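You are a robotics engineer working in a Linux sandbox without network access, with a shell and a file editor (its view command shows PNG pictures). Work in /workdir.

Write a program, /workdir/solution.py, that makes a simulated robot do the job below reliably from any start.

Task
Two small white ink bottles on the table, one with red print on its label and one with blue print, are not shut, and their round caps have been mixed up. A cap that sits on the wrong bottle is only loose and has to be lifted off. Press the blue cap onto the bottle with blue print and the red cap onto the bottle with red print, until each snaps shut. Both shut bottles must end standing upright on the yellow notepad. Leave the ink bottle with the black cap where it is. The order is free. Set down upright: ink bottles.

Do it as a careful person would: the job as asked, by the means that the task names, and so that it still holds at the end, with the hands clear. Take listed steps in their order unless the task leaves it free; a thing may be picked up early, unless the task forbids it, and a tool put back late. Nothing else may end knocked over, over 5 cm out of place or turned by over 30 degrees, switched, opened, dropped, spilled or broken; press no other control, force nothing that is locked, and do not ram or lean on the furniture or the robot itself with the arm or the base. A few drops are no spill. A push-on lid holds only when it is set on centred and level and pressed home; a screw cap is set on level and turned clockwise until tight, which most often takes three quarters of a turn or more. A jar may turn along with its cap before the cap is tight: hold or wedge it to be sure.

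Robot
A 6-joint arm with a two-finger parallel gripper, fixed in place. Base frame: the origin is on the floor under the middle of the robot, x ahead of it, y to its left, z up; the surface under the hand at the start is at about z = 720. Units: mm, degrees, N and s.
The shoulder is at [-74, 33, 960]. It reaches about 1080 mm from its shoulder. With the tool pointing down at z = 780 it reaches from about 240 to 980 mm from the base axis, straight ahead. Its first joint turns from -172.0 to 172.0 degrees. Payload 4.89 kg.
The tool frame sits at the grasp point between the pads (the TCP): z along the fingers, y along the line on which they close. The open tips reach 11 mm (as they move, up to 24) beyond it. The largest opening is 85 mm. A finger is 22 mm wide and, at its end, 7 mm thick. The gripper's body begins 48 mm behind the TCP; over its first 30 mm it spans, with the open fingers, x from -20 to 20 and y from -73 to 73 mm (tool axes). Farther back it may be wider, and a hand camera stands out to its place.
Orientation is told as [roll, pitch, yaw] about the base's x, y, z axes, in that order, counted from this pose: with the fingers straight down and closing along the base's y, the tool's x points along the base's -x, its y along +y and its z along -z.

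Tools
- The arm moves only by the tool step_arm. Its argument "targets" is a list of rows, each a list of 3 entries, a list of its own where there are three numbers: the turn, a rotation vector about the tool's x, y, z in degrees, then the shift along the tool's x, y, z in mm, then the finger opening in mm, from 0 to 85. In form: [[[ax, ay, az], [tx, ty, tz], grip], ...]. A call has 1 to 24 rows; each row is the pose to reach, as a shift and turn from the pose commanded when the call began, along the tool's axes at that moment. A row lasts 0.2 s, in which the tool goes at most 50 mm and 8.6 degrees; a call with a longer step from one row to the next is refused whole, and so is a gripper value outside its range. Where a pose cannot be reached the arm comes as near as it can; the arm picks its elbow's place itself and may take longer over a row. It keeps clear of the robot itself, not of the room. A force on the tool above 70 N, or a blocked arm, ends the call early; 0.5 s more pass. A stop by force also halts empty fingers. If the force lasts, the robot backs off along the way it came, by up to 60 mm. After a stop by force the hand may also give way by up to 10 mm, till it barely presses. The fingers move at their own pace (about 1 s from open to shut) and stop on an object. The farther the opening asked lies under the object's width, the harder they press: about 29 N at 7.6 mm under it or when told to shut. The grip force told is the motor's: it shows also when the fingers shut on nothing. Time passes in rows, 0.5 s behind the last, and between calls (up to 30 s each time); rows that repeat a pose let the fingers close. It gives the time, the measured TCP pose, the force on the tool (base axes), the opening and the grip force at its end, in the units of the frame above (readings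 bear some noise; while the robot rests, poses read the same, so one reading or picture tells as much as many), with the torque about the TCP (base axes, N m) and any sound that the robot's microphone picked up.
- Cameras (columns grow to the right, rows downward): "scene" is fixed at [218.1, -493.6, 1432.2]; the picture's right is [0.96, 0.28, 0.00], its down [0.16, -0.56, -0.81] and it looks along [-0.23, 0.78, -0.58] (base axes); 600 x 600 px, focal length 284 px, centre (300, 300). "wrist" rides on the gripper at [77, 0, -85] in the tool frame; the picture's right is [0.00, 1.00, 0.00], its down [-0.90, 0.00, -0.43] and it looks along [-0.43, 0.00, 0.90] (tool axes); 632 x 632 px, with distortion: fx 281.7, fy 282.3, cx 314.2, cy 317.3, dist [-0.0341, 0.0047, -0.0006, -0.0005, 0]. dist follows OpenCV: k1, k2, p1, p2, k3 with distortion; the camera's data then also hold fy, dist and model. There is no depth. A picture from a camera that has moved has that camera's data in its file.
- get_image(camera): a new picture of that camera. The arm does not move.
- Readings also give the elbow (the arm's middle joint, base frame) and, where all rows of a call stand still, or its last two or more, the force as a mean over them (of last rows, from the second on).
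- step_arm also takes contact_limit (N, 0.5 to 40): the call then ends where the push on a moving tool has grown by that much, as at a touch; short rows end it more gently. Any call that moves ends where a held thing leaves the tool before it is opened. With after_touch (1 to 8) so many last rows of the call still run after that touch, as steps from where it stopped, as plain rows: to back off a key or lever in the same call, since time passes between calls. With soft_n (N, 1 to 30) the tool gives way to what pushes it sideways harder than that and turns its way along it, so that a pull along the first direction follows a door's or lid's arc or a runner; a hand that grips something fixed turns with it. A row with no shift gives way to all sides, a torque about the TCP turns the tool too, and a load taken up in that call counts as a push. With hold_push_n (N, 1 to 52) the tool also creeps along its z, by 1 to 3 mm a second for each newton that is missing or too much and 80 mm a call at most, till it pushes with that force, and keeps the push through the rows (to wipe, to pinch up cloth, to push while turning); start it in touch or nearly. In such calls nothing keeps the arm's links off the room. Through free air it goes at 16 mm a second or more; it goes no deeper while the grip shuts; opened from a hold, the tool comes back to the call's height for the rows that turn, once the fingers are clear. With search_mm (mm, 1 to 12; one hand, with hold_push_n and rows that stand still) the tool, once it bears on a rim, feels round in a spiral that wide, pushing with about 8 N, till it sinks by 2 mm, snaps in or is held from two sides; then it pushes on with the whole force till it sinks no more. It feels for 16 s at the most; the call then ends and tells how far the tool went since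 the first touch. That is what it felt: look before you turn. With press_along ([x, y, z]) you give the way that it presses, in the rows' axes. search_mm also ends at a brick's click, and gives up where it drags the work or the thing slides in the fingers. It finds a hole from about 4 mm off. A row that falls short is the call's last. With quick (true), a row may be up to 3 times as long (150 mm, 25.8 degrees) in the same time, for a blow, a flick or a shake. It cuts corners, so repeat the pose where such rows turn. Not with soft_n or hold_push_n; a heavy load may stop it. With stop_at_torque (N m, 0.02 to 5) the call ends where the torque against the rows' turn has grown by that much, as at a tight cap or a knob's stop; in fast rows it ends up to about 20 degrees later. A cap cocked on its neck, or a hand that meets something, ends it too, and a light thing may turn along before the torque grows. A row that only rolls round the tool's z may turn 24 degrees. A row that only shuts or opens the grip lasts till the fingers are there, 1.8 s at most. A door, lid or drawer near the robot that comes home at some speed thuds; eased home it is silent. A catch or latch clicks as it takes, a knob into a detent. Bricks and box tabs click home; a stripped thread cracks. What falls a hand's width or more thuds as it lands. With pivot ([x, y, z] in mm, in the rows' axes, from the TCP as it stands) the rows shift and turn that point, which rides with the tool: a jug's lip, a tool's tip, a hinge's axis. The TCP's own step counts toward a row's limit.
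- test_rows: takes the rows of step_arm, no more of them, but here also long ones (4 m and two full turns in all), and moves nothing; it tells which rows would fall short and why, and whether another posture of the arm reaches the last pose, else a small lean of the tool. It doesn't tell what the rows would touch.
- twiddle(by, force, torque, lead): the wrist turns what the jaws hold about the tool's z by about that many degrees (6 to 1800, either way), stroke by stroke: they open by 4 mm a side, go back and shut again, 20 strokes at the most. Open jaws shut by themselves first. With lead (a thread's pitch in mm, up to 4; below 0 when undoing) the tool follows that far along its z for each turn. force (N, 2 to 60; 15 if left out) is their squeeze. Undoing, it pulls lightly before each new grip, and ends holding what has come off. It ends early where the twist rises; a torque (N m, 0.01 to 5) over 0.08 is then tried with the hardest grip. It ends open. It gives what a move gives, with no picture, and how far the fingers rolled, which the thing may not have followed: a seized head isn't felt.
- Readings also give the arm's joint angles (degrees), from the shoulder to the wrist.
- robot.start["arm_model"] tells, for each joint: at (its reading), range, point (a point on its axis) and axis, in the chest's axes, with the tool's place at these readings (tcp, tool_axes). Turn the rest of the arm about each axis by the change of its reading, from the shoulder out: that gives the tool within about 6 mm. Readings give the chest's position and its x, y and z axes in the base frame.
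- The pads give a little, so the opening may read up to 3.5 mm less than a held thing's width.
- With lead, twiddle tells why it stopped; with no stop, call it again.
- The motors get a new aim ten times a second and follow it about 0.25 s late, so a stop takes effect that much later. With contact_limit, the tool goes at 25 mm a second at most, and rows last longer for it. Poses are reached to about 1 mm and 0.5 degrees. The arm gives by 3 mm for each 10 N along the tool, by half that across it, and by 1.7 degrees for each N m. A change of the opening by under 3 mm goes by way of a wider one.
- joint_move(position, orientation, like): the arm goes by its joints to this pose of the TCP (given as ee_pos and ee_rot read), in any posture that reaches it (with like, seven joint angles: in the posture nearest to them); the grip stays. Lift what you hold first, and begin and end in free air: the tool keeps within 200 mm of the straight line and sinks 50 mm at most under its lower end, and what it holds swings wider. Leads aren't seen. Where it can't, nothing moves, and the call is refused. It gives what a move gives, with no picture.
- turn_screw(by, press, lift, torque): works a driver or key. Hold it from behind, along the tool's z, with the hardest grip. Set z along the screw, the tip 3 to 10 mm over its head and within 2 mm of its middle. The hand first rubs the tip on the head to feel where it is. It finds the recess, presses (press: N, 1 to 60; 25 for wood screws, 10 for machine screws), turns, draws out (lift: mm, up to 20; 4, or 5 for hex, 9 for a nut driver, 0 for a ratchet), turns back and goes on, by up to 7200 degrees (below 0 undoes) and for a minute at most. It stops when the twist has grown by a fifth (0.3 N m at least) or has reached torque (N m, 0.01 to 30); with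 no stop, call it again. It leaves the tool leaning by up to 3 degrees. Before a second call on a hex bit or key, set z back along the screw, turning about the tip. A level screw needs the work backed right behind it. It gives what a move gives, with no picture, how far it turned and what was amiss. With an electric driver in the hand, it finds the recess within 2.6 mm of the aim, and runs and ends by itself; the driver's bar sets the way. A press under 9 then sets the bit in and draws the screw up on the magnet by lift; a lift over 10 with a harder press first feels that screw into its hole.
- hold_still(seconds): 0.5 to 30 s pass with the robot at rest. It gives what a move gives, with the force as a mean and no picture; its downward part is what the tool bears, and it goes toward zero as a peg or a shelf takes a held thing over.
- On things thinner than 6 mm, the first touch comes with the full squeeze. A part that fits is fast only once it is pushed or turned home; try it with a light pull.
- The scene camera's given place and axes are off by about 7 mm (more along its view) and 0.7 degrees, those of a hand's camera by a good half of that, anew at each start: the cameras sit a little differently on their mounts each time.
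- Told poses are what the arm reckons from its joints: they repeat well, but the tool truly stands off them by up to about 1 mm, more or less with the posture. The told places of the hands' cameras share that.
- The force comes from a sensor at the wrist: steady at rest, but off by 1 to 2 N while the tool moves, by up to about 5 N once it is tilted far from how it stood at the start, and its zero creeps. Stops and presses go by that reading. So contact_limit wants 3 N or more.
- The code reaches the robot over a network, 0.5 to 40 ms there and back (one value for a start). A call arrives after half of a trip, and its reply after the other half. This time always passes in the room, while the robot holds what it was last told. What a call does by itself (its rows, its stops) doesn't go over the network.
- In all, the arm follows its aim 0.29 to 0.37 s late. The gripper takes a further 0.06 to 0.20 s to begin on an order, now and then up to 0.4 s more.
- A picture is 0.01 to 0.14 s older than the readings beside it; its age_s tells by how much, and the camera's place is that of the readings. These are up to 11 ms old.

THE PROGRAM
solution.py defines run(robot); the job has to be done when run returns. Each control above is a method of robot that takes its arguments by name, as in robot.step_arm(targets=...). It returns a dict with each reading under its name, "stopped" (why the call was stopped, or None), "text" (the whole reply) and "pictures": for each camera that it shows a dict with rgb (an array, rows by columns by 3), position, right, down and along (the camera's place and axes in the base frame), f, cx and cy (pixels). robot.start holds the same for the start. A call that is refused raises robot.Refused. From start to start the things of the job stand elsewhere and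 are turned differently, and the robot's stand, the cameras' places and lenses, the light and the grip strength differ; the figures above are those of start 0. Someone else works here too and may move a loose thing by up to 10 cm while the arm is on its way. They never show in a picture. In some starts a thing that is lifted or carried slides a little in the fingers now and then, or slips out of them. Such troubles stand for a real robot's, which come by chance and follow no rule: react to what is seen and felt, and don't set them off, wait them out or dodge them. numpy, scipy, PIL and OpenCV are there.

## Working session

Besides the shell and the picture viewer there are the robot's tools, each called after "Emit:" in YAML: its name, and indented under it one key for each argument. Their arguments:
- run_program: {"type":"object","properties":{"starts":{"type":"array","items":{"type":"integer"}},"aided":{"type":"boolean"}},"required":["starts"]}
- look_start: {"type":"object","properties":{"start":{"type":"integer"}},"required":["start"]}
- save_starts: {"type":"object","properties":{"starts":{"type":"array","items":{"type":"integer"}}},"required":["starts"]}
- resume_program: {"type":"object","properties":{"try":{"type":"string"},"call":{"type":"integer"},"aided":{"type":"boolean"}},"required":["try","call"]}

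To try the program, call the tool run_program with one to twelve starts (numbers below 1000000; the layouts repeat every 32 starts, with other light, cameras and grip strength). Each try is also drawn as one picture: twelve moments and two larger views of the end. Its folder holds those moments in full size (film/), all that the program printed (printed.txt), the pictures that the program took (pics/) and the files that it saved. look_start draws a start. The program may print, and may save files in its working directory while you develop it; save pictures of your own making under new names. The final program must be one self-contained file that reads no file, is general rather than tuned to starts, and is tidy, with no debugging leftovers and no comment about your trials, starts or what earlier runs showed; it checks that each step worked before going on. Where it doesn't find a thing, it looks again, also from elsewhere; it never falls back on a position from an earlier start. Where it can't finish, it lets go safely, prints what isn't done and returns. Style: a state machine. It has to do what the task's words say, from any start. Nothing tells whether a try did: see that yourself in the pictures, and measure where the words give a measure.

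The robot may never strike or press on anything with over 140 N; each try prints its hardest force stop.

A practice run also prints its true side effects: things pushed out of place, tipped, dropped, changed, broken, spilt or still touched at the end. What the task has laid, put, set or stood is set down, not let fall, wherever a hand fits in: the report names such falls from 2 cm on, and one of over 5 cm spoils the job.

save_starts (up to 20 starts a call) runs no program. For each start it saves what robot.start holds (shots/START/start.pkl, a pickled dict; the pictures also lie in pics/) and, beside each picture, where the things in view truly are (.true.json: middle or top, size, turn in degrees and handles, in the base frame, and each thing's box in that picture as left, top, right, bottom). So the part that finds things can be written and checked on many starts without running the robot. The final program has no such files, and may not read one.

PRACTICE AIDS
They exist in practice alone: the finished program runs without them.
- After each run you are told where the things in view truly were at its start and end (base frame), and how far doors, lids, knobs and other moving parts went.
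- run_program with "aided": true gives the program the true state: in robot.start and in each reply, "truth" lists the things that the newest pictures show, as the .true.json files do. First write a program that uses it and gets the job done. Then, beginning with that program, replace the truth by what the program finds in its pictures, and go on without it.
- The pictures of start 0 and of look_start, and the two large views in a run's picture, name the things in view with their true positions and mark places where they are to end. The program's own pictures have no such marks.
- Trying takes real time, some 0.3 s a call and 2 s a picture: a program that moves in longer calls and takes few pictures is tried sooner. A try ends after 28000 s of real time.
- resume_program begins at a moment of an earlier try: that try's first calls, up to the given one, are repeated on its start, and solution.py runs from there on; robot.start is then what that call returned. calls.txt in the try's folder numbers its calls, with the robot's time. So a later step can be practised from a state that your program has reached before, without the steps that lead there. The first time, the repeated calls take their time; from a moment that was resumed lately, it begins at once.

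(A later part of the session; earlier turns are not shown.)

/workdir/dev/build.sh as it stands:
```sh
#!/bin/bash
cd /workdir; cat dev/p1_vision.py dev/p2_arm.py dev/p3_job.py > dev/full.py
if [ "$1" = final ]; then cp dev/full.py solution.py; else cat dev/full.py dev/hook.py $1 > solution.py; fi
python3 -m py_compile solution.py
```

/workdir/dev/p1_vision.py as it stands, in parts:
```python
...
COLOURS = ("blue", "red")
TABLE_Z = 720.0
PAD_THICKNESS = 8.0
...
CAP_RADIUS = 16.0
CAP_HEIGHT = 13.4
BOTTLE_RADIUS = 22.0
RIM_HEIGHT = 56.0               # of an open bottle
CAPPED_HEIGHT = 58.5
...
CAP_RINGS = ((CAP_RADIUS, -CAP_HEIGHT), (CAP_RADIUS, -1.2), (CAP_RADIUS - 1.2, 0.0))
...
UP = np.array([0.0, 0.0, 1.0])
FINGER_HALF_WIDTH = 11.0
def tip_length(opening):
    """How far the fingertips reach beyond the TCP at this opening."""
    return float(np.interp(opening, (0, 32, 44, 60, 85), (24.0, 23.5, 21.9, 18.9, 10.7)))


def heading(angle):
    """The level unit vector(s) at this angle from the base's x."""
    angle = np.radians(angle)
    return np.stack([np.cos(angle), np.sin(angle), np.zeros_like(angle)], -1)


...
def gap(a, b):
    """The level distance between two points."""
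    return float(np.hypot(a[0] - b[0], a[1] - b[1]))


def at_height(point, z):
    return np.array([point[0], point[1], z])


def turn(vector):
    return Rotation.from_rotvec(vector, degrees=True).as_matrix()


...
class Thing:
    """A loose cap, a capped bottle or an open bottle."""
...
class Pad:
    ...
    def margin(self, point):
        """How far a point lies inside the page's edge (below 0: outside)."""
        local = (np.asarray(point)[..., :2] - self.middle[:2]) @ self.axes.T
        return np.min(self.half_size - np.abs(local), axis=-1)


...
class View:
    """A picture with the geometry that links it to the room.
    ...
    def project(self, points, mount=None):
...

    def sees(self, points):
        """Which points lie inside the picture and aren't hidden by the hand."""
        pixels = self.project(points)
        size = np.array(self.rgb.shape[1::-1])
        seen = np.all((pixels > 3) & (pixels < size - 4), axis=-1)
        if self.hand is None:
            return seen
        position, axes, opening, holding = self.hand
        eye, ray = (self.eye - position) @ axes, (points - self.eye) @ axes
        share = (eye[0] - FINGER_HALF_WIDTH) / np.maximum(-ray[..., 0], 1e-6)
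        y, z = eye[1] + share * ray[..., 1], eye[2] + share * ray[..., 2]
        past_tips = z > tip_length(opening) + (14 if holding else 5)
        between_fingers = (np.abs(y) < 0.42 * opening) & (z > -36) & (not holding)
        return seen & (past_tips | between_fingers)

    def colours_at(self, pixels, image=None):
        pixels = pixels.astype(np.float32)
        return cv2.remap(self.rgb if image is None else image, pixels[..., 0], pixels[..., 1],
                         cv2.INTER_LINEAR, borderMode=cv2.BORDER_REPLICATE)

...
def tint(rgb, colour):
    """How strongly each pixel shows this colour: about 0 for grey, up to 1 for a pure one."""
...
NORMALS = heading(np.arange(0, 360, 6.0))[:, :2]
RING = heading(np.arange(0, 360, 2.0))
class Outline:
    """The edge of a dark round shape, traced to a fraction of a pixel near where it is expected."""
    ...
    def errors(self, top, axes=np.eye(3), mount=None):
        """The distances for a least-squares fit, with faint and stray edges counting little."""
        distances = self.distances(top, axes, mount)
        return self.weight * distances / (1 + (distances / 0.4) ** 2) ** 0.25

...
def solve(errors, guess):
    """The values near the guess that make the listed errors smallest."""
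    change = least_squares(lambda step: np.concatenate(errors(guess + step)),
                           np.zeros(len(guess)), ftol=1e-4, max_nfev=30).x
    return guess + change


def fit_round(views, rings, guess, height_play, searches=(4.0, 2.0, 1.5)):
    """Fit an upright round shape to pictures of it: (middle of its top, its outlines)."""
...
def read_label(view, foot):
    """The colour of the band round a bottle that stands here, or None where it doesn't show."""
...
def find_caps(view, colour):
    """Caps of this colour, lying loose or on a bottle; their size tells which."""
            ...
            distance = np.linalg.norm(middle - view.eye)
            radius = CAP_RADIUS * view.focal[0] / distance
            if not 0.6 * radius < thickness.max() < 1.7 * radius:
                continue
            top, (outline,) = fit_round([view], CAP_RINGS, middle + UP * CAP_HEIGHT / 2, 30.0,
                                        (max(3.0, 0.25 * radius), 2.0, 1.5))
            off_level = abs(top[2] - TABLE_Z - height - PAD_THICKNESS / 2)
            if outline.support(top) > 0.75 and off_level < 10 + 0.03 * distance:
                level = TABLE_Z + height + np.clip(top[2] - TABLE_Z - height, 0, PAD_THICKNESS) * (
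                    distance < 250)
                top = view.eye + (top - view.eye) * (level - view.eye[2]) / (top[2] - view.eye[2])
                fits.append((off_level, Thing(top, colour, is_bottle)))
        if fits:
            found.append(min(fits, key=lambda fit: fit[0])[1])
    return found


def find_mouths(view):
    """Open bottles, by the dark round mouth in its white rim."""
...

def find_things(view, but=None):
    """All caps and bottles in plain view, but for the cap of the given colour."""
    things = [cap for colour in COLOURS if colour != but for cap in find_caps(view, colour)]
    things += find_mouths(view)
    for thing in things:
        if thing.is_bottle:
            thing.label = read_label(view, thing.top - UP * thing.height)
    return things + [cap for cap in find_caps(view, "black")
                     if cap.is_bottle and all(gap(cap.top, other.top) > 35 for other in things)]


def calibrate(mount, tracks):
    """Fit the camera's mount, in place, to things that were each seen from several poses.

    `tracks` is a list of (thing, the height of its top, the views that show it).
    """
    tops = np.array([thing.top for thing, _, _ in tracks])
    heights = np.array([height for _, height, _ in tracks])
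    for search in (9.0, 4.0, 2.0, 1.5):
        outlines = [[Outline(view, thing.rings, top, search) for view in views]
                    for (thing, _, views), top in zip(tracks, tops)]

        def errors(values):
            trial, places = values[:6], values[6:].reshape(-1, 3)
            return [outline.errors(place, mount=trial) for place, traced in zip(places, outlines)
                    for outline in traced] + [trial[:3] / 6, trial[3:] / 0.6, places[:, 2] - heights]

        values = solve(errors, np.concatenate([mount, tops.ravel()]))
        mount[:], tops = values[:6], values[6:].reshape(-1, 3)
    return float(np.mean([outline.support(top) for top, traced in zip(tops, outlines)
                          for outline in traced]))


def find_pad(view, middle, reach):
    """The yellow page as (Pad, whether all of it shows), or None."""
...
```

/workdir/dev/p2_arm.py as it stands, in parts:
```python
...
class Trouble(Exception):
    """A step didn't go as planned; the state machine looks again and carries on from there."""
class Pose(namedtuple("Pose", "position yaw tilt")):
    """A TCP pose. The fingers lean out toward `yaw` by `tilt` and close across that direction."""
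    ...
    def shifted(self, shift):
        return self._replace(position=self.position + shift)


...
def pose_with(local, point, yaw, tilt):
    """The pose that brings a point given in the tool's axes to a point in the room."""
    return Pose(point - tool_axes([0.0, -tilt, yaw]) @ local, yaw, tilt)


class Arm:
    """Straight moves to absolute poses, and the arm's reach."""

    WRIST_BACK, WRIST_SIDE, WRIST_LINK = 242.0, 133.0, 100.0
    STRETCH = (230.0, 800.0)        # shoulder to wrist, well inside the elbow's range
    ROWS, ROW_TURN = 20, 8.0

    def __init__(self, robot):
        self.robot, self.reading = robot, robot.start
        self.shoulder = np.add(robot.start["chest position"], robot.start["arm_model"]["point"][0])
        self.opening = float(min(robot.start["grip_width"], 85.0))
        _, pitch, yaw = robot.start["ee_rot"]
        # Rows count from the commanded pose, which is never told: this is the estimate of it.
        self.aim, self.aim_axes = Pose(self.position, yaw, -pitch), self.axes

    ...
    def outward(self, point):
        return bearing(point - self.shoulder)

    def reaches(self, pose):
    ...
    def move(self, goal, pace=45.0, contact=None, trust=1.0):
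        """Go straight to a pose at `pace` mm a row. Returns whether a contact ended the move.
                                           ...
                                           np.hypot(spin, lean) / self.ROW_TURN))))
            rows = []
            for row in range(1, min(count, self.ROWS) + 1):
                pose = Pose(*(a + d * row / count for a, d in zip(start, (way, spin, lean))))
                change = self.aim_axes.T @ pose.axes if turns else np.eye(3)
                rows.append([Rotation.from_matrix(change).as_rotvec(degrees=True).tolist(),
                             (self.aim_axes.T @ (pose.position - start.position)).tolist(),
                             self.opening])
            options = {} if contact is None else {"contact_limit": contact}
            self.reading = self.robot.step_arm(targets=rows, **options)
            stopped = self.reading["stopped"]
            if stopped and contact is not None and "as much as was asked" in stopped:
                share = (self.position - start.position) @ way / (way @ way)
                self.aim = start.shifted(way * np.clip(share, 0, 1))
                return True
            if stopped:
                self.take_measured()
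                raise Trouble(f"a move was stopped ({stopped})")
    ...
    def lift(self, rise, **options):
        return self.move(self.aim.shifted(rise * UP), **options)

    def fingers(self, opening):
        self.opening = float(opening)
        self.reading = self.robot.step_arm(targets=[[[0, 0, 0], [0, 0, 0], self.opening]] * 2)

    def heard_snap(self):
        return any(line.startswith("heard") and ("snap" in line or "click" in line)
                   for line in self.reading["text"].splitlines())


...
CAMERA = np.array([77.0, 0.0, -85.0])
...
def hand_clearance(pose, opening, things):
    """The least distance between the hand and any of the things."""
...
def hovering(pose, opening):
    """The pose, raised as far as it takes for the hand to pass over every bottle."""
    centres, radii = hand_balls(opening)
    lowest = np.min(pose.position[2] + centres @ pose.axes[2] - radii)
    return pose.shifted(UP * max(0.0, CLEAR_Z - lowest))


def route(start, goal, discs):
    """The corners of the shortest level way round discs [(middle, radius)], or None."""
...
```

```bash
cd /workdir && sed -n '50,62p' runs/006_start0/calls.txt | cut -c1-400; ls runs/004_start0 runs/005_start0; cut -c1-200 runs/004_start0/printed.txt | head -120
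```

```text
50 56.5 s get_image
51 57.8 s step_arm
52 59.1 s step_arm
53 60.2 s step_arm
54 61.1 s step_arm
55 63.3 s step_arm
56 64.2 s step_arm
57 65.1 s step_arm
58 66.0 s step_arm
59 67.5 s step_arm
60 68.4 s step_arm
61 69.2 s step_arm
62 70.1 s step_arm
runs/004_start0:
calls.txt
film
film.png
log.pkl
pics
printed.txt
solution.py

runs/005_start0:
calls.txt
film
film.png
log.pkl
pics
printed.txt
solution.py
(array([-0.3,  0.6,  0.1]), array([0.1 , 0.28, 0.1 ]))
0 (array([ 0.2,  0.2, -0.3]), array([0.07, 0.19, 0.  ]))
0 (array([ 0.2,  0.2, -0.3]), array([0.07, 0.19, 0.  ]))
0 (array([ 0.2,  0.2, -0.3]), array([0.07, 0.19, 0.  ]))
0 (array([ 0.2,  0.2, -0.3]), array([0.07, 0.19, 0.  ]))
0.3 (array([ 0.2,  0.2, -0.6]), array([0.07, 0.19, 0.  ]))
0.3 (array([ 0.2,  0.2, -0.3]), array([0.07, 0.19, 0.  ]))
0.3 (array([ 0.2,  0.2, -0.6]), array([0.07, 0.19, 0.  ]))
0.3 (array([ 0.2,  0.2, -0.3]), array([0.07, 0.19, 0.  ]))
2 (array([ 0.1,  0. , -0.3]), array([0.07, 0.19, 0.  ]))
2 (array([ 0. ,  0. , -0.2]), array([0.07, 0.19, 0.  ]))
2 (array([ 0. ,  0. , -0.1]), array([0.07, 0.19, 0.  ]))
2 (array([ 0.1,  0.1, -0.4]), array([0.07, 0.19, 0.  ]))
5 (array([ 0. , -0.2, -0.2]), array([0.07, 0.19, 0.  ]))
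5 (array([ 0.2,  0.2, -0.3]), array([0.07, 0.19, 0.  ]))
5 (array([-0.2,  0. , -0.1]), array([0.07, 0.19, 0.  ]))
5 (array([ 0. ,  0.3, -0.1]), array([0.07, 0.19, 0.  ]))
10 (array([-0.2,  0. , -0.1]), array([0.07, 0.19, 0.  ]))
10 (array([0.1, 0.2, 0.1]), array([0.07, 0.19, 0.  ]))
10 (array([-0.3, -0.1, -0.7]), array([0.07, 0.19, 0.  ]))
10 (array([-0.3,  0.1, -0.1]), array([0.07, 0.19, 0.  ]))
20 (array([-0.2,  0.1, -0.5]), array([0.07, 0.19, 0.  ]))
20 (array([-0.2,  0.3,  0. ]), array([0.07, 0.19, 0.  ]))
20 (array([-0.5, -0.2, -0.4]), array([0.07, 0.19, 0.  ]))
20 (array([-0.1,  0.1,  0. ]), array([0.07, 0.19, 0.  ]))
50 (array([-0.3, -0.1, -0.3]), array([0.07, 0.19, 0.  ]))
50 (array([-0.3,  0.1,  0.1]), array([0.07, 0.19, 0.  ]))
50 (array([-0.3, -0.2, -0.2]), array([0.07, 0.19, 0.  ]))
50 (array([0. , 0.5, 0.4]), array([0.07, 0.19, 0.  ]))
rot 1 (array([0. , 0.4, 0.3]), array([0.07, 0.19, 0.  ]))
rot 1 (array([0. , 0.4, 0.4]), array([ 0.07,  0.19, -0.  ]))
rot 1 (array([0. , 0.5, 0.4]), array([0.07, 0.19, 0.  ]))
rot 1 (array([0. , 0.5, 0.4]), array([ 0.07,  0.19, -0.  ]))
rot 10 (array([-0.4,  0.4, -0.6]), array([0.03, 0.2 , 0.  ]))
rot 10 (array([-0.4,  0.4, -0.4]), array([0.07, 0.19, 0.2 ]))
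rot 10 (array([-0.4,  0.5, -0.3]), array([0.03, 0.2 , 0.  ]))
rot 10 (array([-0.4,  0.5, -0.3]), array([0.07, 0.19, 0.1 ]))
hold (array([0. , 0.2, 0.1]), array([0.07, 0.19, 0.2 ]))
hold (array([-0.3,  0.5, -0.2]), array([0.07, 0.19, 0.2 ]))
hold (array([-0.3,  0.3,  0. ]), array([0.07, 0.19, 0.2 ]))
down 45.9 p[200.1, 479.8, 790.0] r[0.3, 0.0, 70.2] f[-0.1, 0.2, 0.0] t[-0.02, 0.01, 0.01] g50.4/0.0 []
grip 47.4 p[200.0, 479.8, 789.9] r[0.3, 0.0, 70.2] f[0.1, 0.0, -0.1] t[0.0, 0.03, 0.02] g31.5/28.7 ['mean force: [0.1, -0.03, -0.09]']
[0.7, 0][136.7605859  564.14221517 778.        ] 54.0 p[137.2, 564.2, 801.0] r[0.3, 0.0, 70.2] f[-0.1, 0.0, 0.8] t[0.01, -0.03, 0.0] g31.5/28.3 ["stopped in row 6: the force on the tool changed by as 
[('pot', [137.0, 565.0, 748.0], 0, [720.0, 776.0]), ('pot', [200.0, 480.0, 748.0], 0, [720.0, 776.0]), ('cap', [137.0, 564.0, 783.0], 1, [776.0, 790.0])]
[1.2, 0][136.58957583 563.67236886 778.        ] 58.6 p[136.5, 564.0, 801.2] r[0.2, 0.0, 70.2] f[-0.2, -0.1, 1.2] t[0.01, 0.01, 0.0] g31.5/29.0 ["stopped in row 6: the force on the tool changed by as 
[('pot', [137.0, 565.0, 748.0], 0, [720.0, 776.0]), ('pot', [200.0, 480.0, 748.0], 0, [720.0, 776.0]), ('cap', [136.0, 564.0, 783.0], 1, [776.0, 790.0])]
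[0, 1.7][135.40252254 565.38143424 778.        ] 63.1 p[134.6, 565.7, 801.0] r[0.2, 0.0, 70.2] f[0.1, -0.1, 0.5] t[0.04, 0.01, 0.01] g31.5/28.9 ["stopped in row 6: the force on the tool changed by as 
[('pot', [137.0, 565.0, 748.0], 0, [720.0, 776.0]), ('pot', [200.0, 480.0, 748.0], 0, [720.0, 776.0]), ('cap', [135.0, 566.0, 783.0], 1, [776.0, 790.0])]
[2.2, 0][136.24755568 562.73267623 778.        ] 67.6 p[136.0, 563.0, 801.0] r[0.2, 0.0, 70.2] f[-0.3, 0.2, 0.8] t[-0.03, -0.01, 0.0] g31.5/28.7 ["stopped in row 6: the force on the tool changed by as
[('pot', [137.0, 565.0, 748.0], 0, [720.0, 776.0]), ('pot', [200.0, 480.0, 748.0], 0, [720.0, 776.0]), ('cap', [136.0, 563.0, 783.0], 1, [776.0, 790.0])]
[0, 3][134.18092214 565.82606043 778.        ] 72.0 p[134.0, 565.7, 801.1] r[0.2, 0.0, 70.2] f[0.0, 0.1, 0.6] t[-0.01, 0.0, 0.02] g31.5/28.9 ["stopped in row 5: the force on the tool changed by as muc
[('pot', [137.0, 565.0, 748.0], 0, [720.0, 776.0]), ('pot', [200.0, 480.0, 748.0], 0, [720.0, 776.0]), ('cap', [134.0, 566.0, 783.0], 1, [776.0, 790.0])]
[4, 0][135.63191943 561.04122952 778.        ] 76.5 p[135.2, 561.2, 800.9] r[0.3, 0.0, 70.2] f[0.1, 0.0, 0.7] t[0.01, 0.03, 0.02] g31.5/28.8 ["stopped in row 6: the force on the tool changed by as muc
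[('pot', [137.0, 565.0, 748.0], 0, [720.0, 776.0]), ('pot', [200.0, 480.0, 748.0], 0, [720.0, 776.0]), ('cap', [135.0, 561.0, 783.0], 1, [776.0, 790.0])]
```

```bash
cd /workdir && cat > solution.py <<'E'
import numpy as np, pickle
from scipy.spatial.transform import Rotation
def tool_axes(r): return Rotation.from_euler("xyz", r, degrees=True).as_matrix() * [-1, 1, -1]
def run(robot):
    r=robot.start; A=tool_axes(r['ee_rot']); c=np.array(r['ee_pos'],float); log=[]
    rng=np.random.default_rng(0)
    def mv(d,tag,n=1,rep=0,**kw):
        nonlocal c
        d=np.array(d,float)
        rows=[[[0,0,0],list(A.T@d*(i+1)/n),0] for i in range(n)]; rows+=[rows[-1]]*rep
        r=robot.step_arm(targets=rows,**kw); c=c+d
        log.append((tag,d,np.array(r['ee_pos'])-c,r['time_s']))
    mv([0,0,20],'up',2)
    for i in range(16): mv([0,0,2*(-1)**i],'z2')
    for i in range(16): mv([0,0,2*(-1)**i],'z2rep',1,2)
    for i in range(16): mv([0,0,6*(-1)**i],'z6c',6,0,contact_limit=3)
    for i in range(16): mv([.5*(-1)**(i//2),0,2*(-1)**i],'xz')
    for i in range(16): mv([0,.5*(-1)**(i//2),2*(-1)**i],'yz')
    for i in range(16): mv([.3*(-1)**(i//4),0,0],'x.3')
    for i in range(16): mv([1*(-1)**(i//4),0,0],'x1')
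    for i in range(8): mv([0,0,0],'still')
    pickle.dump(log,open('log.pkl','wb'))
    print('.'*1500)
E
```

```text
(no output)
```

Emit:
resume_program:
  try: "006_start0"
  call: 54

```text
start 0: the program ran to its end; ended at 189 s after 121 calls; force stops 0; side effects: refill blue/cap is still touched; picture: runs/007_start0/film.png
truly, at the start (base frame, mm): ink refill pot middle [137.0, 565.0, 748.0], turned -46.0 degrees; ink refill pot middle [200.0, 480.0, 748.0], turned 0.0 degrees; test log pad middle [198.0, 796.0, 724.0], turned -79.0 degrees; refill pot cap middle [200.0, 480.0, 772.0], turned 0.0 degrees; ruler middle [-190.0, 588.0, 721.0], turned 2.0 degrees; refill pot cap middle [300.0, 670.0, 727.0], turned 0.0 degrees; refill pot cap middle [410.0, 490.0, 772.0], turned 0.0 degrees; ink refill pot middle [410.0, 490.0, 748.0], turned 0.0 degrees
truly, at the end (base frame, mm): ink refill pot middle [137.0, 565.0, 748.0], turned -46.0 degrees; ink refill pot middle [200.0, 480.0, 748.0], turned 0.0 degrees; test log pad middle [198.0, 796.0, 724.0], turned -79.0 degrees; refill pot cap middle [137.0, 564.0, 807.0], turned 7.0 degrees; refill pot cap middle [300.0, 670.0, 727.0], turned 0.0 degrees; refill pot cap middle [410.0, 490.0, 772.0], turned 0.0 degrees; ink refill pot middle [410.0, 490.0, 748.0], turned 0.0 degrees; ruler middle [-190.0, 588.0, 721.0], turned 2.0 degrees; paper strip middle [-176.0, 831.0, 724.0], its own corners [[-222.0, 682.0, 720.0], [-129.0, 683.0, 738.0], [-132.0, 980.0, 733.0], [-226.0, 979.0, 720.0]], 100% lying open
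............................................................................................................................................................................................................................................................................................................................................................................................................................................................................................................................................................................................................................................................................................................................................................................................................................................................................................................................................................................................................................................................................................................................................................................................................................................................................................................................................................................................................................................................................................................................................................
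```

```bash
cd /workdir && python3 -c "
import pickle,numpy as np
np.set_printoptions(precision=1,suppress=True,linewidth=200)
L=pickle.load(open('runs/007_start0/log.pkl','rb'))
tags=[]
for t,d,e,ts in L:
    if t not in tags: tags.append(t); print(); print(t,end=': ')
    print(e,end=' ')
print()
for t in tags:
    E=np.array([e for tt,d,e,_ in L if tt==t]); print(t,E.mean(0).round(2).tolist(),E.std(0).round(2).tolist())
"
```

```text
up: [-0.2 -0.1 -0.2] 
z2: [-0.4 -0.1  0. ] [ 0.  -0.1 -0.3] [-0.4 -0.1  0. ] [-0.3 -0.2 -0.1] [-0.3 -0.2 -0.2] [-0.3 -0.2 -0.2] [-0.4 -0.1 -0.1] [ 0.   0.  -0.3] [-0.4  0.  -0.3] [-0.2 -0.2 -0.2] [-0.2 -0.2  0.1] [-0.3  0.1 -0.2] [-0.3  0.   0. ] [-0.3 -0.1 -0.1] [-0.3 -0.1 -0.1] [-0.3  0.  -0.1] 
z2rep: [-0.1 -0.2 -0.1] [-0.5  0.  -0.4] [-0.3  0.  -0.1] [-0.5 -0.1 -0.4] [-0.3  0.1 -0.2] [-0.5 -0.1 -0.3] [-0.4  0.  -0.1] [-0.7 -0.2 -0.4] [-0.5  0.  -0.3] [-0.7  0.  -0.1] [-0.4  0.   0. ] [-0.5  0.  -0.4] [-0.5 -0.2 -0.1] [-0.6 -0.1 -0.3] [-0.6  0.1 -0.2] [-0.7  0.1 -0.4] 
z6c: [-0.8 -0.1 -0.2] [-0.6 -0.1  0.4] [-0.8  0.1 -0.3] [-0.9  0.   0.1] [-0.3  0.   0.3] [-0.3 -0.2  0.2] [-0.5 -0.1  0.1] [-0.5 -0.2  0.3] [-0.6 -0.1 -0.2] [-0.6 -0.1  0.4] [-0.8 -0.1  0. ] [-0.5 -0.1 -0.1] [-0.7 -0.1 -0.3] [-0.6 -0.2  0.2] [ 0.3  0.  -0.4] [0.1 0.3 0.1] 
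xz: [-0.3  0.   0.3] [0.3 0.4 0.1] [-0.4  0.1  0.2] [0.3 0.  0.1] [-0.2  0.   0.1] [0.1 0.5 0.1] [-0.5  0.   0. ] [0.1 0.2 0.1] [-0.4  0.   0. ] [-0.7 -0.9  0.1] [-0.5  0.1 -0.1] [0.  0.1 0. ] [-0.3  0.2  0.1] [ 0.4 -0.7  0.1] [-0.4 -0.1  0. ] [0.1 0.2 0. ] 
yz: [-0.1 -0.4  0.2] [-0.5 -0.1  0. ] [ 0.  -0.6  0.2] [ 0.  -0.1 -0.1] [ 0.  -0.8 -0.1] [-0.1  0.1  0. ] [-0.2 -0.7 -0.2] [ 0.1  0.1 -0.2] [ 0.  -0.5  0.1] [-0.5 -0.1 -0.2] [ 0.  -0.3 -0.1] [-0.1 -0.1 -0.1] [-0.2 -0.8 -0.1] [-0.5 -0.1 -0.1] [-0.2 -0.7 -0.1] [-0.2  0.  -0.2] 
x.3: [-0.5 -0.1 -0.2] [-0.8 -0.1 -0.2] [-0.1 -0.9 -0.2] [-0.4 -0.8 -0.2] [-0.1 -0.8 -0.2] [ 0.2 -0.8 -0.2] [-0.3 -0.3 -0.3] [ 0.  -0.3 -0.2] [-0.3 -0.3 -0.2] [-0.6 -0.3 -0.2] [-0.9 -0.3 -0.2] [-0.2  0.1 -0.1] [ 0.1  0.1 -0.1] [-0.7  0.  -0.2] [-0.4  0.  -0.2] [-0.1  0.  -0.2] 
x1: [0.  0.  0.1] [ 0.4 -0.5 -0.4] [-0.7 -0.5 -0.4] [0.  0.1 0. ] [ 0.  -0.5 -0.1] [-0.1 -0.8 -0.2] [ 0.1 -1.  -0.2] [-0.3 -0.1 -0.2] [ 0.  -0.9 -0.2] [-0.2 -0.5 -0.1] [-0.1  0.  -0.1] [ 0.2 -0.9 -0.1] [-0.1  0.  -0.1] [-0.3 -0.6 -0.2] [ 0.  -0.7 -0.1] [-0.6  0.1 -0.2] 
still: [-0.6  0.1 -0.3] [-0.6  0.1 -0.3] [-0.6  0.1 -0.2] [-0.6  0.1 -0.2] [-0.6  0.1 -0.2] [-0.6  0.1 -0.3] [-0.6  0.1 -0.3] [-0.6  0.1 -0.2] 
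up [-0.2, -0.1, -0.2] [0.0, 0.0, 0.0]
z2 [-0.28, -0.09, -0.13] [0.12, 0.09, 0.12]
z2rep [-0.49, -0.04, -0.24] [0.16, 0.1, 0.14]
z6c [-0.51, -0.06, 0.04] [0.32, 0.12, 0.25]
xz [-0.15, 0.01, 0.07] [0.33, 0.34, 0.09]
yz [-0.16, -0.32, -0.06] [0.19, 0.31, 0.13]
x.3 [-0.32, -0.3, -0.19] [0.31, 0.33, 0.04]
x1 [-0.11, -0.43, -0.16] [0.27, 0.38, 0.12]
still [-0.6, 0.1, -0.25] [0.0, 0.0, 0.05]
```

```bash
cd /workdir && ls shots/0 shots/0/pics && python3 - <<'E'
import json,glob,numpy as np
for s in range(16):
    T={}
    for f in glob.glob(f'shots/{s}/pics/*.true.json'):
        j=json.load(open(f)); 
        for t in (j if isinstance(j,list) else j.get('things',j.get('truth'))):
            T[(t['name'],tuple(t['centre']))]=t
    job=[t for t in T.values() if t['name'] in('ink refill pot','refill pot cap')]
    pad=[t for t in T.values() if t['name']=='test log pad']
    out=[]
    for t in T.values():
        if t in job or t in pad: continue
        c=np.array(t['centre'][:2])
        out.append('%s z%s dj%.0f dp%.0f'%(t['name'],t.get('foot_top_z',[0,t.get('top_z')])[1],min(np.linalg.norm(c-j['centre'][:2]) for j in job),np.linalg.norm(c-pad[0]['centre'][:2]) if pad else -1))
    print(s,len(job),out)
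E
```

```text
shots/0:
pics
start.pkl

shots/0/pics:
000_scene.json
000_scene.png
000_scene.true.json
000_wrist.json
000_wrist.png
000_wrist.true.json
0 6 ['ruler z723.0 dj328 dp440']
1 2 ['ruler z723.0 dj215 dp376', 'marker cap z742.0 dj493 dp606', 'paper strip z738.0 dj310 dp245', 'marker cap z742.0 dj495 dp579']
2 6 []
3 2 ['ruler z723.0 dj286 dp352', 'marker cap z742.0 dj564 dp593', 'marker cap z742.0 dj566 dp570', 'marker z741.0 dj613 dp628', 'marker z741.0 dj619 dp644', 'tray of untested markers z734.0 dj617 dp625', 'marker z741.0 dj621 dp623', 'paper strip z738.0 dj363 dp249']
4 6 []
5 5 []
6 2 ['ruler z723.0 dj348 dp543']
7 5 []
8 3 []
9 3 ['ruler z723.0 dj226 dp536']
10 5 []
11 6 ['ruler z723.0 dj137 dp472']
12 6 []
13 6 ['ruler z723.0 dj300 dp308']
14 5 ['ruler z723.0 dj263 dp538']
15 2 ['ruler z723.0 dj279 dp513', 'marker cap z742.0 dj464 dp771']
```

```bash
cd /workdir && python3 - <<'E'
import re
p=open('dev/p1_vision.py').read()
old=p[p.index("                level = TABLE_Z + height + np.clip("):p.index("        if fits:")]
p=p.replace(old,"                fits.append((off_level, Thing(top, colour, is_bottle)))\n")
p=p.replace('''    def sees(self, points):
''','''    def at_level(self, point, z):
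        """The point at height z that lies in line with this one."""
        return self.eye + (point - self.eye) * (z - self.eye[2]) / (point[2] - self.eye[2])

    def sees(self, points):
''')
# find_things: labels are read by the job once the height is settled
old=p[p.index("def find_things"):p.index("def calibrate")]
p=p.replace(old,'''def find_things(view, level_of, but=None):
    """All caps and bottles in plain view, but for the cap of the given colour."""
    things = [cap for colour in COLOURS if colour != but for cap in find_caps(view, colour)]
    things += find_mouths(view)
    things += [cap for cap in find_caps(view, "black")
               if cap.is_bottle and all(gap(cap.top, other.top) > 35 for other in things)]
    for thing in things:
        thing.top = view.at_level(thing.top, level_of(thing))
        if thing.is_bottle and thing.cap != "black":
            thing.label = read_label(view, thing.top - UP * thing.height)
    return things


''')
p+='''

def find_clutter(view, middle, reach):
    """Points on the table round a place, and for each how far the table is seen to be bare."""
    cell = 3.0
    points, rgb, seen = view.plan(TABLE_Z, middle, reach, cell)
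    rgb = cv2.medianBlur(rgb, 3)
    light = np.log(rgb.mean(-1) + 0.05)
    edges = np.hypot(*np.gradient(cv2.GaussianBlur(light, (0, 0), 1.0))) > 0.05
    bare = seen & ~edges & (rgb.min(-1) > 0.82 * rgb.max(-1)) & (light > -0.6)
    return points, cell * ndimage.distance_transform_edt(np.pad(bare, 1))[1:-1, 1:-1]
'''
open('dev/p1_vision.py','w').write(p)

a=open('dev/p2_arm.py').read()
a=a.replace('''            options = {} if contact is None else {"contact_limit": contact}
''','''            if contact is None:
                rows += rows[-1:] * self.SETTLING_ROWS
            options = {} if contact is None else {"contact_limit": contact}
''')
a=a.replace("    ROWS, ROW_TURN = 20, 8.0\n","    ROWS, SETTLING_ROWS, ROW_TURN = 22, 2, 8.0\n")
open('dev/p2_arm.py','w').write(a)
E
cat > dev/p3_job.py <<'E'


# ---------------------------------------------------------------- the job

CAP_OPENING = 52.0              # finger opening round a cap
TILTS = (0.0, 6.0, 12.0, 18.0, 24.0, 30.0, 36.0)
CARRY_Z = TABLE_Z + 19.0        # a carried bottle's foot: just over the pad and the flat things
SURVEY_Z = 1020.0
TOUCH, PRESS, HARD_PRESS = 3.0, 17.0, 38.0
NECK_PLAY = 0.55                # how far off centre a cap still drops over the neck
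NECK_DEPTH = RIM_HEIGHT + CAP_HEIGHT - CAPPED_HEIGHT


@dataclass
class Held:
    """What the fingers hold: always by the cap."""
    colour: str
    top: np.ndarray             # middle of the cap's top, in the tool's axes
    axes: np.ndarray            # the cap's axes, in the tool's
    origin: np.ndarray          # where the cap's top was when it was grasped
    with_bottle: bool = False
    tries: int = 0              # at setting it on its bottle


def grip_pose(cap_top, yaw, tilt, tip_gap):
    """The pose in which the shut fingertips end `tip_gap` over a cap's lower edge."""
    ahead = min(6.0, tilt / 4)
    height = tip_gap + FINGER_HALF_WIDTH * np.sin(np.radians(tilt)) - CAP_HEIGHT
    return pose_with(UP * tip_length(2 * CAP_RADIUS),
                     cap_top + ahead * heading(yaw) + height * UP, yaw, tilt)


def uncapped(bottle):
    return Thing(bottle.top + (RIM_HEIGHT - CAPPED_HEIGHT) * UP, None, True, bottle.label)


class Job:
    """The state machine. Each state is a method that returns the name of the next one."""

    def __init__(self, robot):
        self.robot, self.arm = robot, Arm(robot)
        self.mount, self.calibrated = np.zeros(6), False
        self.things, self.pad, self.held = [], None, None
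        self.shut = set()       # colours whose cap has snapped or has borne its bottle
        self.colour = None      # the colour being worked on
        self.centre = None      # where to begin looking
        self.spot = None        # where the carried bottle is to stand
        self.visits = Counter()

    def run(self):
        state = "survey"
        while state != "end":
            self.visits[state] += 1
            if state != "give_up" and (self.visits[state] > 40 or self.visits["recover"] > 14):
                state = "give_up"
            try:
                state = getattr(self, state)()
            except (Trouble, self.robot.Refused) as trouble:
                print(f"{state}: {trouble}")
                state = "end" if state == "give_up" else "recover"

    # ------------------------------------------------------------ what is known

    def bottle(self, colour):
        return next((thing for thing in self.things if thing.label == colour), None)

    def cap(self, colour):
        return next((thing for thing in self.things if thing.cap == colour), None)

    def others(self, *these):
        return [thing for thing in self.things if all(thing is not this for this in these)]

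    def all_known(self):
        return self.pad is not None and all(
            self.bottle(colour) and (self.cap(colour) or self.held and self.held.colour == colour)
            for colour in COLOURS)

    def on_pad(self, thing):
        return self.pad is not None and self.pad.margin(thing.top) > BOTTLE_RADIUS + 2

    def level_of(self, thing):
        """The height of a thing's top when it stands upright where it is."""
        raised = self.pad is not None and self.pad.margin(thing.top) > 0
        return TABLE_Z + thing.height + PAD_THICKNESS * raised

    def unfinished(self):
        problems = []
        for colour in COLOURS:
            bottle = self.bottle(colour)
            if colour not in self.shut:
                problems.append(f"the {colour} bottle isn't shut")
            if bottle is None or not self.on_pad(bottle):
                problems.append(f"the {colour} bottle isn't seen to stand on the notepad")
        return problems

    def note(self, seen):
        """Enter a sighting, in place of whatever it shows to be out of date."""
        for old in list(self.things):
            if gap(old.top, seen.top) < 15 and old.is_bottle and seen.is_bottle:
                seen.label = seen.label or old.label
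            if (gap(old.top, seen.top) < 25 or (seen.cap and old.cap == seen.cap)
                    or (seen.label and old.label == seen.label)):
                self.things = self.others(old)
        self.things.append(seen)

    # ------------------------------------------------------------ looking

    def picture(self):
        picture = self.robot.get_image(camera="wrist")["pictures"]["wrist"]
        hand = (self.arm.position, self.arm.axes, self.arm.width, self.held is not None)
        return View(picture, self.mount, hand)

    def look(self):
        """Take a picture and enter what it shows. Returns (view, things seen)."""
        view = self.picture()
        seen = find_things(view, self.level_of, but=self.held and self.held.colour)
        for thing in seen:
            self.note(thing)
        return view, seen

    def travel(self, goal):
        """Go to a pose over the bottles, rising first where the hand is among them."""
        self.rise()
        self.arm.move(hovering(goal, self.arm.opening), pace=25 if self.held else 45)

    def rise(self):
        raised = hovering(self.arm.aim, self.arm.opening)
        if raised.position[2] > self.arm.aim.position[2] + 1:
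            self.arm.move(raised, pace=10)

    def clear_view(self):
        """Spread empty fingers, so that the camera sees between them."""
        if not self.held:
            self.rise()
            self.arm.opening = 85.0

    def viewpoint(self, target, back, up, side=0.0, yaw=None, tilts=(0.0, 10.0, 20.0, 30.0)):
        """A pose whose camera is `back` short of a target, or as little farther as reach needs."""
        yaw = self.arm.outward(target) if yaw is None else yaw
        for extra in range(0, 260, 15):
            eye = target - (back + extra) * heading(yaw) + side * heading(yaw + 90.0) + up * UP
            for tilt in tilts:
                pose = hovering(pose_with(CAMERA, eye, yaw, tilt), self.arm.opening)
                rise = pose.position[2] + (pose.axes @ CAMERA)[2] - target[2]
                shows = np.degrees(np.arctan2(back + extra + 20, rise)) < tilt + 28
                if self.arm.reaches(pose) and (shows or extra == 0 and len(tilts) == 1):
                    return pose
        raise Trouble("found no place to look from")

    def sweep(self):
        """Poses from which to search the table, nearest to the last sign of the job first."""
        middle = self.arm.outward(self.centre)
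        for swing in (0, -24, 24, -48, 48):
            for distance, tilt in ((570, 0.0), (740, 12.0)):
                yaw = middle + swing
                pose = Pose(at_height(self.arm.shoulder + distance * heading(yaw), SURVEY_Z),
                            yaw, tilt)
                if self.arm.reaches(pose):
                    yield pose

    def look_at_pad(self, guess):
        """Measure the pad from close by; it is None afterwards if it didn't show whole."""
        for back, up, swing in ((90, 330, 0), (130, 380, 0), (90, 330, 30), (90, 330, -30)):
            self.travel(self.viewpoint(guess, back, up, yaw=self.arm.outward(guess) + swing))
            view, _ = self.look()
            found = find_pad(view, guess, 400)
            self.pad = found[0] if found and found[1] else None
            if self.pad or not found:
                return
            guess = found[0].middle

    def approach(self, thing):
        """Look at a thing from a slant that shows its label. Returns it as it is seen now."""
        def same(other):
            return (other.cap == thing.cap and other.is_bottle == thing.is_bottle
                    and gap(other.top, thing.top) < 130
                    and (other.label == thing.label or thing.label is None))

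        for back, up, swing in ((130, 180, 0), (150, 260, 0), (130, 180, 40), (130, 180, -40)):
            self.travel(self.viewpoint(thing.top, back, up, yaw=self.arm.outward(thing.top) + swing))
            matches = [other for other in self.look()[1] if same(other)]
            if matches:
                return min(matches, key=lambda other: gap(other.top, thing.top))
        self.things = self.others(thing)
        raise Trouble("a thing isn't where it was seen")

    def measure(self, thing, yaw, tilt):
        """Triangulate a thing from two sides, with the hand turned as it will be for the work."""
        views = []
        for side in (-50, 50):
            self.travel(self.viewpoint(thing.top, 35, 130, side, yaw, (tilt,)))
            views.append(self.picture())
        self.refine(thing, views, (7.0, 3.0, 1.5, 1.5))
        return views

    @staticmethod
    def refine(thing, views, searches=(2.5, 1.5)):
        top, outlines = fit_round(views, thing.rings, thing.top, 20.0, searches)
        if min(outline.support(top) for outline in outlines) < 0.6:
            raise Trouble("a thing has moved")
        thing.top = top

    def see_held(self, view):
        """Update where the held cap sits in the fingers, which it may have slid and turned in."""
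        position, axes = view.hand[:2]
        before = np.append(self.held.top, 0.0)

        def placed(values):
            return position + axes @ values[:3], axes @ turn([0, values[3], 0]) @ self.held.axes

        def fit(values, turn_play):
            for search in (9.0, 4.0, 2.0, 1.5):
                top, cap_axes = placed(values)
                outline = Outline(view, CAP_RINGS, top, search, cap_axes)
                outline.weight *= np.abs(NORMALS[:, 1]) > 0.5
                values = solve(lambda trial: [outline.errors(*placed(trial)),
                                              (trial - before) / [30, 3, 30, turn_play]], values)
            return values, outline.support(*placed(values))

        values, support = fit(before, 30.0)
        if abs(values[3]) < 3.0:
            values, support = fit(np.append(values[:3], 0.0), 0.01)
        if support < 0.45:
            raise Trouble("the cap isn't seen between the fingers")
        self.held.top, self.held.axes = values[:3], turn([0, values[3], 0]) @ self.held.axes

    # ------------------------------------------------------------ handling

    def stance(self, top, tilts, avoid):
        """The (yaw, tilt) in which the hand reaches a cap's top at this point with most room."""
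        choices = []
        for tilt, swing in itertools.product(tilts, range(-90, 91, 15)):
            pose = grip_pose(top, self.arm.outward(top) + swing, tilt, 1.0)
            if self.arm.reaches(pose) and self.arm.reaches(pose.shifted(70 * UP)):
                room = hand_clearance(pose, CAP_OPENING, avoid)
                choices.append((min(room, 15.0) - 0.02 * abs(swing) - 0.2 * tilt, pose.yaw, tilt))
        if not choices:
            raise Trouble("out of reach")
        return max(choices)[1:]

    def has_cap(self):
        return abs(self.arm.width - 2 * CAP_RADIUS) < 3.5

    def grasp(self, thing, least_tilt):
        """Take hold of a thing by its cap."""
        yaw, tilt = self.stance(thing.top, [t for t in TILTS if t >= least_tilt], self.others(thing))
        self.arm.opening = CAP_OPENING
        views = self.measure(thing, yaw, tilt)
        goal = grip_pose(thing.top, yaw, tilt, 0.8 if thing.is_bottle else 1.8)
        self.travel(goal)
        if self.arm.move(goal, pace=4, contact=5.0, trust=0.5):
            raise Trouble("the fingers met something on the way down")
        self.refine(thing, views + [self.picture()])
        self.arm.fingers(0)
        if not self.has_cap():
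            raise Trouble("the fingers didn't close on the cap")
        axes = self.arm.axes
        self.held = Held(thing.cap, axes.T @ (thing.top - self.arm.position), axes.T, thing.top)
        self.things = self.others(thing)

    def held_top(self):
        return self.arm.position + self.arm.axes @ self.held.top

    def level_tilt(self):
        """The hand's tilt at which the held cap is level."""
        return float(np.degrees(np.arctan2(-self.held.axes[0, 2], -self.held.axes[2, 2])))

    def shift_held_to(self, top, **options):
        """Bring the held cap's top to a point without turning the hand."""
        return self.arm.move(
            self.arm.aim._replace(position=top - self.arm.axes @ self.held.top), **options)

    def set_down(self, top):
        """Lower what is held until it rests with the cap's top at about this point; let go."""
        if not self.shift_held_to(top - 8 * UP, pace=1.5, contact=TOUCH):
            raise Trouble("nothing was felt under what is held")
        if abs(self.held_top()[2] - top[2]) > 6.5:
            raise Trouble("what is held rests on something else")
        held, top = self.held, at_height(self.held_top(), top[2])
        self.release()
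        self.note(Thing(top, held.colour, held.with_bottle, held.colour if held.with_bottle else None))

    def release(self):
        self.arm.fingers(min(self.arm.width + 20, 85.0))
        self.held = None
        self.rise()

    def carry_to(self, top):
        """Carry the held bottle low round the other things until it hangs over a place."""
        start, first_yaw, tilt = self.held_top(), self.arm.aim.yaw, self.arm.aim.tilt
        yaw, _ = self.stance(top, (tilt,), self.things)
        corners = route(start, top, [(thing.top, 2 * BOTTLE_RADIUS + 18) for thing in self.things])
        if corners is None:
            raise Trouble("the way is blocked")
        lengths = np.cumsum([gap(a, b) for a, b in zip([start] + corners, corners)])
        for corner, share in zip(corners, lengths / max(lengths[-1], 1e-6)):
            self.arm.move(pose_with(self.held.top, at_height(corner, CARRY_Z + CAPPED_HEIGHT),
                                    first_yaw + share * (yaw - first_yaw), tilt), pace=15)

    def feel_for_neck(self, on_rim):
        """Lower the held cap at the likeliest places in turn until it passes the bottle's rim."""
        steps = np.arange(-3, 3.01, 0.1)
        offsets = np.stack(np.meshgrid(steps, steps), -1)
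        odds = (1 + np.sum(offsets ** 2, -1) / 0.6 ** 2) ** -2.0
        for _ in range(9):
            best = ndimage.gaussian_filter(odds, NECK_PLAY / 0.2)
            target = on_rim + at_height(offsets[np.unravel_index(best.argmax(), best.shape)], 0)
            for height in (3.5, 2.0) * 2:
                self.shift_held_to(target + height * UP, pace=6, trust=0.5)
                if gap(self.held_top(), target) < 0.3:
                    break
            if not self.shift_held_to(at_height(self.held_top(), on_rim[2] - NECK_DEPTH - 4),
                                      pace=1.0, contact=TOUCH):
                raise Trouble("the bottle isn't under the cap")
            here = self.held_top()
            if here[2] < on_rim[2] - NECK_DEPTH / 2:
                return
            miss = np.linalg.norm(offsets - (here - on_rim)[:2], axis=-1)
            odds *= np.clip((miss - NECK_PLAY) / 0.4 + 0.5, 0.03, 1)
            self.shift_held_to(at_height(here, on_rim[2] + 2), pace=3, trust=0.5)
        raise Trouble("the cap doesn't go over the neck")

    def pad_spot(self, bottle):
        """A place on the pad for this bottle that leaves a good one for the other."""
        steps = np.arange(-100, 101, 8.0)
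        grid = np.stack(np.meshgrid(steps, steps), -1).reshape(-1, 2)
        spots = self.pad.middle[:2] + grid @ self.pad.axes
        spots = spots[self.pad.margin(spots) > BOTTLE_RADIUS + 12]
        out = np.linalg.norm(spots - self.arm.shoulder[:2], axis=1)
        cost = np.maximum(out - 860, 0) + 0.03 * out + 0.8 * np.maximum(55 - self.pad.margin(spots), 0)
        for other in self.others(bottle):
            cost += 20 * np.maximum(74 - np.linalg.norm(spots - other.top[:2], axis=1), 0)
        if not any(self.on_pad(self.bottle(colour)) for colour in COLOURS):
            apart = np.linalg.norm(spots[:, None] - spots[None], axis=-1) > 76
            cost = cost + np.min(np.where(apart, cost, 1e4), axis=1)
        return at_height(spots[np.argmin(cost)], self.pad.middle[2] + CAPPED_HEIGHT)

    def bare_spot(self, near):
        """A bare place on the table near a point, clear of the things and well in reach."""
        self.travel(self.viewpoint(at_height(near, TABLE_Z), 90, 340))
        points, bare = find_clutter(self.look()[0], near, 200)
        out = np.linalg.norm(points[..., :2] - self.arm.shoulder[:2], axis=-1)
        score = (3 * np.minimum(bare, 40) - 0.2 * np.linalg.norm(points - near, axis=-1)
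                 - np.maximum(np.abs(out - 660) - 170, 0))
        for thing in self.things:
            score -= 3 * np.maximum(85 - np.linalg.norm((points - thing.top)[..., :2], axis=-1), 0)
        best = np.unravel_index(score.argmax(), score.shape)
        if bare[best] < CAP_RADIUS + 6:
            raise Trouble("found no bare place on the table")
        return points[best]

    # ------------------------------------------------------------ states

    def survey(self):
        """Find both bottles, both caps and the pad."""
        if self.centre is None:
            scene = View(self.robot.start["pictures"]["scene"], np.zeros(6))
            found = find_pad(scene, self.arm.shoulder, 1200)
            self.centre = found[0].middle if found else self.arm.position
        self.clear_view()
        self.things, self.pad = [], None
        visited = []
        for count, pose in enumerate(self.sweep(), 1):
            self.travel(pose)
            view, _ = self.look()
            found = self.pad is None and find_pad(view, view.eye, 700)
            if found and found[1]:
                self.pad = found[0]
            elif found and count > 1:
                self.look_at_pad(found[0].middle)
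            while count > 1 and not all(self.bottle(colour) for colour in COLOURS):
                unread = [thing.top for thing in self.things
                          if thing.is_bottle and not thing.label and thing.cap != "black"
                          and sum(gap(thing.top, place) < 20 for place in visited) < 2]
                if not unread:
                    break
                again = any(gap(unread[0], place) < 20 for place in visited)
                self.travel(self.viewpoint(unread[0], 130, 150,
                                           yaw=self.arm.outward(unread[0]) + 50 * again))
                self.look()
                visited.append(unread[0])
            if self.all_known() and count > 1 and (self.cap("black") or count > 5):
                self.centre = np.mean([self.pad.middle, *(thing.top for thing in self.things)], 0)
                return "plan" if self.calibrated else "calibrate"
        raise Trouble("not all things were found")

    def calibrate(self):
        """Learn the wrist camera's true mount by looking at one cap from several poses."""
        cap = min((self.cap(colour) for colour in COLOURS),
                  key=lambda thing: abs(gap(thing.top, self.arm.shoulder) - 600))
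        cap = self.approach(cap)
        views, sightings = [], []
        for back, up, side, swing, tilt in ((70, 150, 0, 70, 0), (10, 140, 70, 0, 0),
                                            (10, 140, -70, 0, 0), (110, 150, 0, 0, 20),
                                            (70, 150, 0, -70, 0), (90, 240, 0, 0, 0)):
            self.travel(self.viewpoint(cap.top, back, up, side, self.arm.outward(cap.top) + swing,
                                       (tilt, tilt + 10.0, tilt + 20.0)))
            view, seen = self.look()
            sightings += [(view, thing) for thing in seen if thing.cap]
        tracks = []
        for thing in self.things:
            shown = [view for view, seen in sightings
                     if seen.cap == thing.cap and gap(seen.top, thing.top) < 14]
            if len(shown) > 1:
                tracks.append((thing, self.level_of(thing), shown))
        if max((len(shown) for _, _, shown in tracks), default=0) < 5 or (
                calibrate(self.mount, tracks) < 0.8):
            self.mount[:] = 0
            raise Trouble("the camera couldn't be calibrated")
        self.calibrated = True
        return "plan"

    def plan(self):
        """Choose the next piece of work from what is known."""
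        if not self.all_known():
            return "survey"
        self.shut = {colour for colour in self.shut if self.bottle(colour).cap == colour}
        if self.held:
            self.colour = self.held.colour
            free = self.bottle(self.colour).cap is None
            return "set_cap" if free and self.held.tries < 3 else "park_cap"
        for wanted, state in ((lambda c: self.bottle(c).cap == c and c not in self.shut, "push_cap"),
                              (lambda c: self.bottle(c).cap is None, "take_cap"),
                              (lambda c: c not in self.shut and self.cap(c).is_bottle, "take_cap"),
                              (lambda c: not self.on_pad(self.bottle(c)), "take_bottle")):
            due = [colour for colour in COLOURS if wanted(colour)]
            if due:
                self.colour = due[0]
                return state
        return "verify"

    def take_cap(self):
        """Pick the cap off the table or off the wrong bottle."""
        self.clear_view()
        bottle = self.approach(self.bottle(self.colour))
        _, tilt = self.stance(at_height(bottle.top, self.level_of(bottle) + 3), TILTS,
                              self.others(bottle))
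        cap = self.cap(self.colour)
        if cap is None:
            return "survey"
        cap = self.approach(cap)
        self.grasp(cap, tilt)
        self.arm.lift(16, pace=3)
        if cap.is_bottle:
            self.note(uncapped(cap))
        return "plan"

    def park_cap(self):
        """Lay the held cap on the table."""
        top = self.bare_spot(self.held.origin) + CAP_HEIGHT * UP
        self.see_held(self.picture())
        yaw, tilt = self.stance(top, (self.level_tilt(),), self.things)
        self.travel(pose_with(self.held.top, top, yaw, tilt))
        self.shift_held_to(top + 10 * UP, pace=8)
        self.set_down(top)
        return "plan"

    def set_cap(self):
        """Bring the held cap over the neck of its bottle."""
        self.held.tries += 1
        bottle = self.bottle(self.colour)
        yaw, tilt = self.stance(bottle.top + 3 * UP, (self.level_tilt(),), self.others(bottle))
        views = self.measure(bottle, yaw, tilt)
        self.see_held(views[-1])
        self.travel(pose_with(self.held.top, bottle.top + 68 * UP, yaw, self.level_tilt()))
        views.append(self.picture())
        self.refine(bottle, views)
        self.see_held(views[-1])
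        self.feel_for_neck(bottle.top + CAP_HEIGHT * UP)
        return "press_cap"

    def press_cap(self):
        """Press the held cap home until it snaps."""
        snapped = self.arm.heard_snap()
        self.arm.lift(-12, pace=1, contact=PRESS)
        if snapped or self.arm.heard_snap():
            self.shut.add(self.colour)
        bottle = self.bottle(self.colour)
        bottle.top = at_height(self.held_top(), bottle.top[2] + CAPPED_HEIGHT - RIM_HEIGHT)
        bottle.cap = self.colour
        self.release()
        return "plan"

    def push_cap(self):
        """Push a cap that sits on its own bottle home with the shut fingertips."""
        self.clear_view()
        bottle = self.approach(self.bottle(self.colour))
        yaw, tilt = self.stance(bottle.top, TILTS, self.others(bottle))
        self.measure(bottle, yaw, tilt)
        tip = np.array([FINGER_HALF_WIDTH * (tilt > 0), 0.0, tip_length(0)])
        self.arm.fingers(0)
        self.travel(pose_with(tip, bottle.top, yaw, tilt))
        self.arm.move(pose_with(tip, bottle.top + 3 * UP, yaw, tilt), pace=6)
        self.arm.lift(-21, pace=1, contact=HARD_PRESS)
        snapped = self.arm.heard_snap()
        self.rise()
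        if not snapped:
            return "take_bottle"
        self.shut.add(self.colour)
        return "plan"

    def take_bottle(self):
        """Lift a bottle by its cap, which also shows that the cap holds."""
        self.clear_view()
        self.look_at_pad(self.pad.middle)
        if not self.all_known():
            return "survey"
        bottle = self.approach(self.bottle(self.colour))
        if not self.all_known():
            return "survey"
        self.spot = bottle.top if self.on_pad(bottle) else self.pad_spot(bottle)
        self.grasp(bottle, self.stance(self.spot, TILTS, self.others(bottle))[1])
        self.held.with_bottle = True
        self.shift_held_to(bottle.top + (CARRY_Z - TABLE_Z) * UP, pace=3)
        view = self.picture()
        self.see_held(view)
        if read_label(view, self.held_top() - CAPPED_HEIGHT * UP) == self.colour:
            self.shut.add(self.colour)
            return "carry_bottle"
        if read_label(view, bottle.top - CAPPED_HEIGHT * UP) != self.colour:
            raise Trouble("the bottle isn't seen under its cap")
        self.held.with_bottle = False
        self.note(uncapped(bottle))
        return "plan"

    def carry_bottle(self):
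        """Stand the held bottle on the pad."""
        self.carry_to(self.spot)
        view = self.picture()
        around = at_height(self.spot, self.pad.middle[2]) + (BOTTLE_RADIUS + 8) * RING[::4]
        around = around[(around - self.spot) @ heading(self.arm.aim.yaw) < -12]
        if np.mean(tint(view.colours_at(view.project(around[None])), "yellow") > 0.25) < 0.6:
            raise Trouble("the notepad isn't under the bottle")
        self.see_held(view)
        self.set_down(self.spot)
        return "plan"

    def verify(self):
        """See that both bottles stand on the pad with their own caps."""
        self.clear_view()
        for colour in COLOURS:
            if self.bottle(colour):
                self.approach(self.bottle(colour))
        self.look_at_pad(self.pad.middle)
        if self.unfinished():
            return "plan"
        print("Both bottles are shut and stand on the notepad.")
        return "end"

    def recover(self):
        """Put a carried bottle back, free an empty hand, and look at everything anew."""
        if self.held:
            self.arm.fingers(0)
            if not self.has_cap():
                self.held = None
        if self.held and self.held.with_bottle:
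            if gap(self.held_top(), self.held.origin) > 5:
                self.carry_to(self.held.origin)
            self.set_down(self.held.origin)
        elif not self.held and self.arm.opening == 0 and self.arm.width > 5:
            self.release()
        self.rise()
        return "survey"

    def give_up(self):
        """Put down whatever is held, lift the hand clear and say what is left undone."""
        try:
            if self.held and not self.held.with_bottle:
                self.park_cap()
        except Trouble as trouble:
            print(f"park_cap: {trouble}")
        print("Not done: " + ("; ".join(self.unfinished()) or "the last check") + ".")
        if self.held:
            self.arm.move(self.arm.aim._replace(position=at_height(self.arm.position, TABLE_Z)),
                          pace=2, contact=TOUCH)
            self.release()
        self.rise()
        return "end"


def run(robot):
    Job(robot).run()
E
python3 - <<'E'
import sys; sys.path.insert(0,'/workdir/dev')
import subprocess; subprocess.run(['/workdir/dev/build.sh'])
from full import *
# sign check of level_tilt
for t in (0,12,24):
    A=Pose(np.zeros(3),40.,t).axes.T
    print(t,np.degrees(np.arctan2(-A[0,2],-A[2,2])), (Pose(np.zeros(3),0.,t).axes@np.array([11.,0,0]))[2], Pose(np.zeros(3),0.,t).axes[:,2])
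E
```

```text
0 0.0 0.0 [-0. -0. -1.]
12 12.000000000000002 -2.2870285989953523 [ 0.20791169  0.         -0.9781476 ]
24 24.000000000000004 -4.474103073833803 [ 0.40673664  0.         -0.91354546]
```

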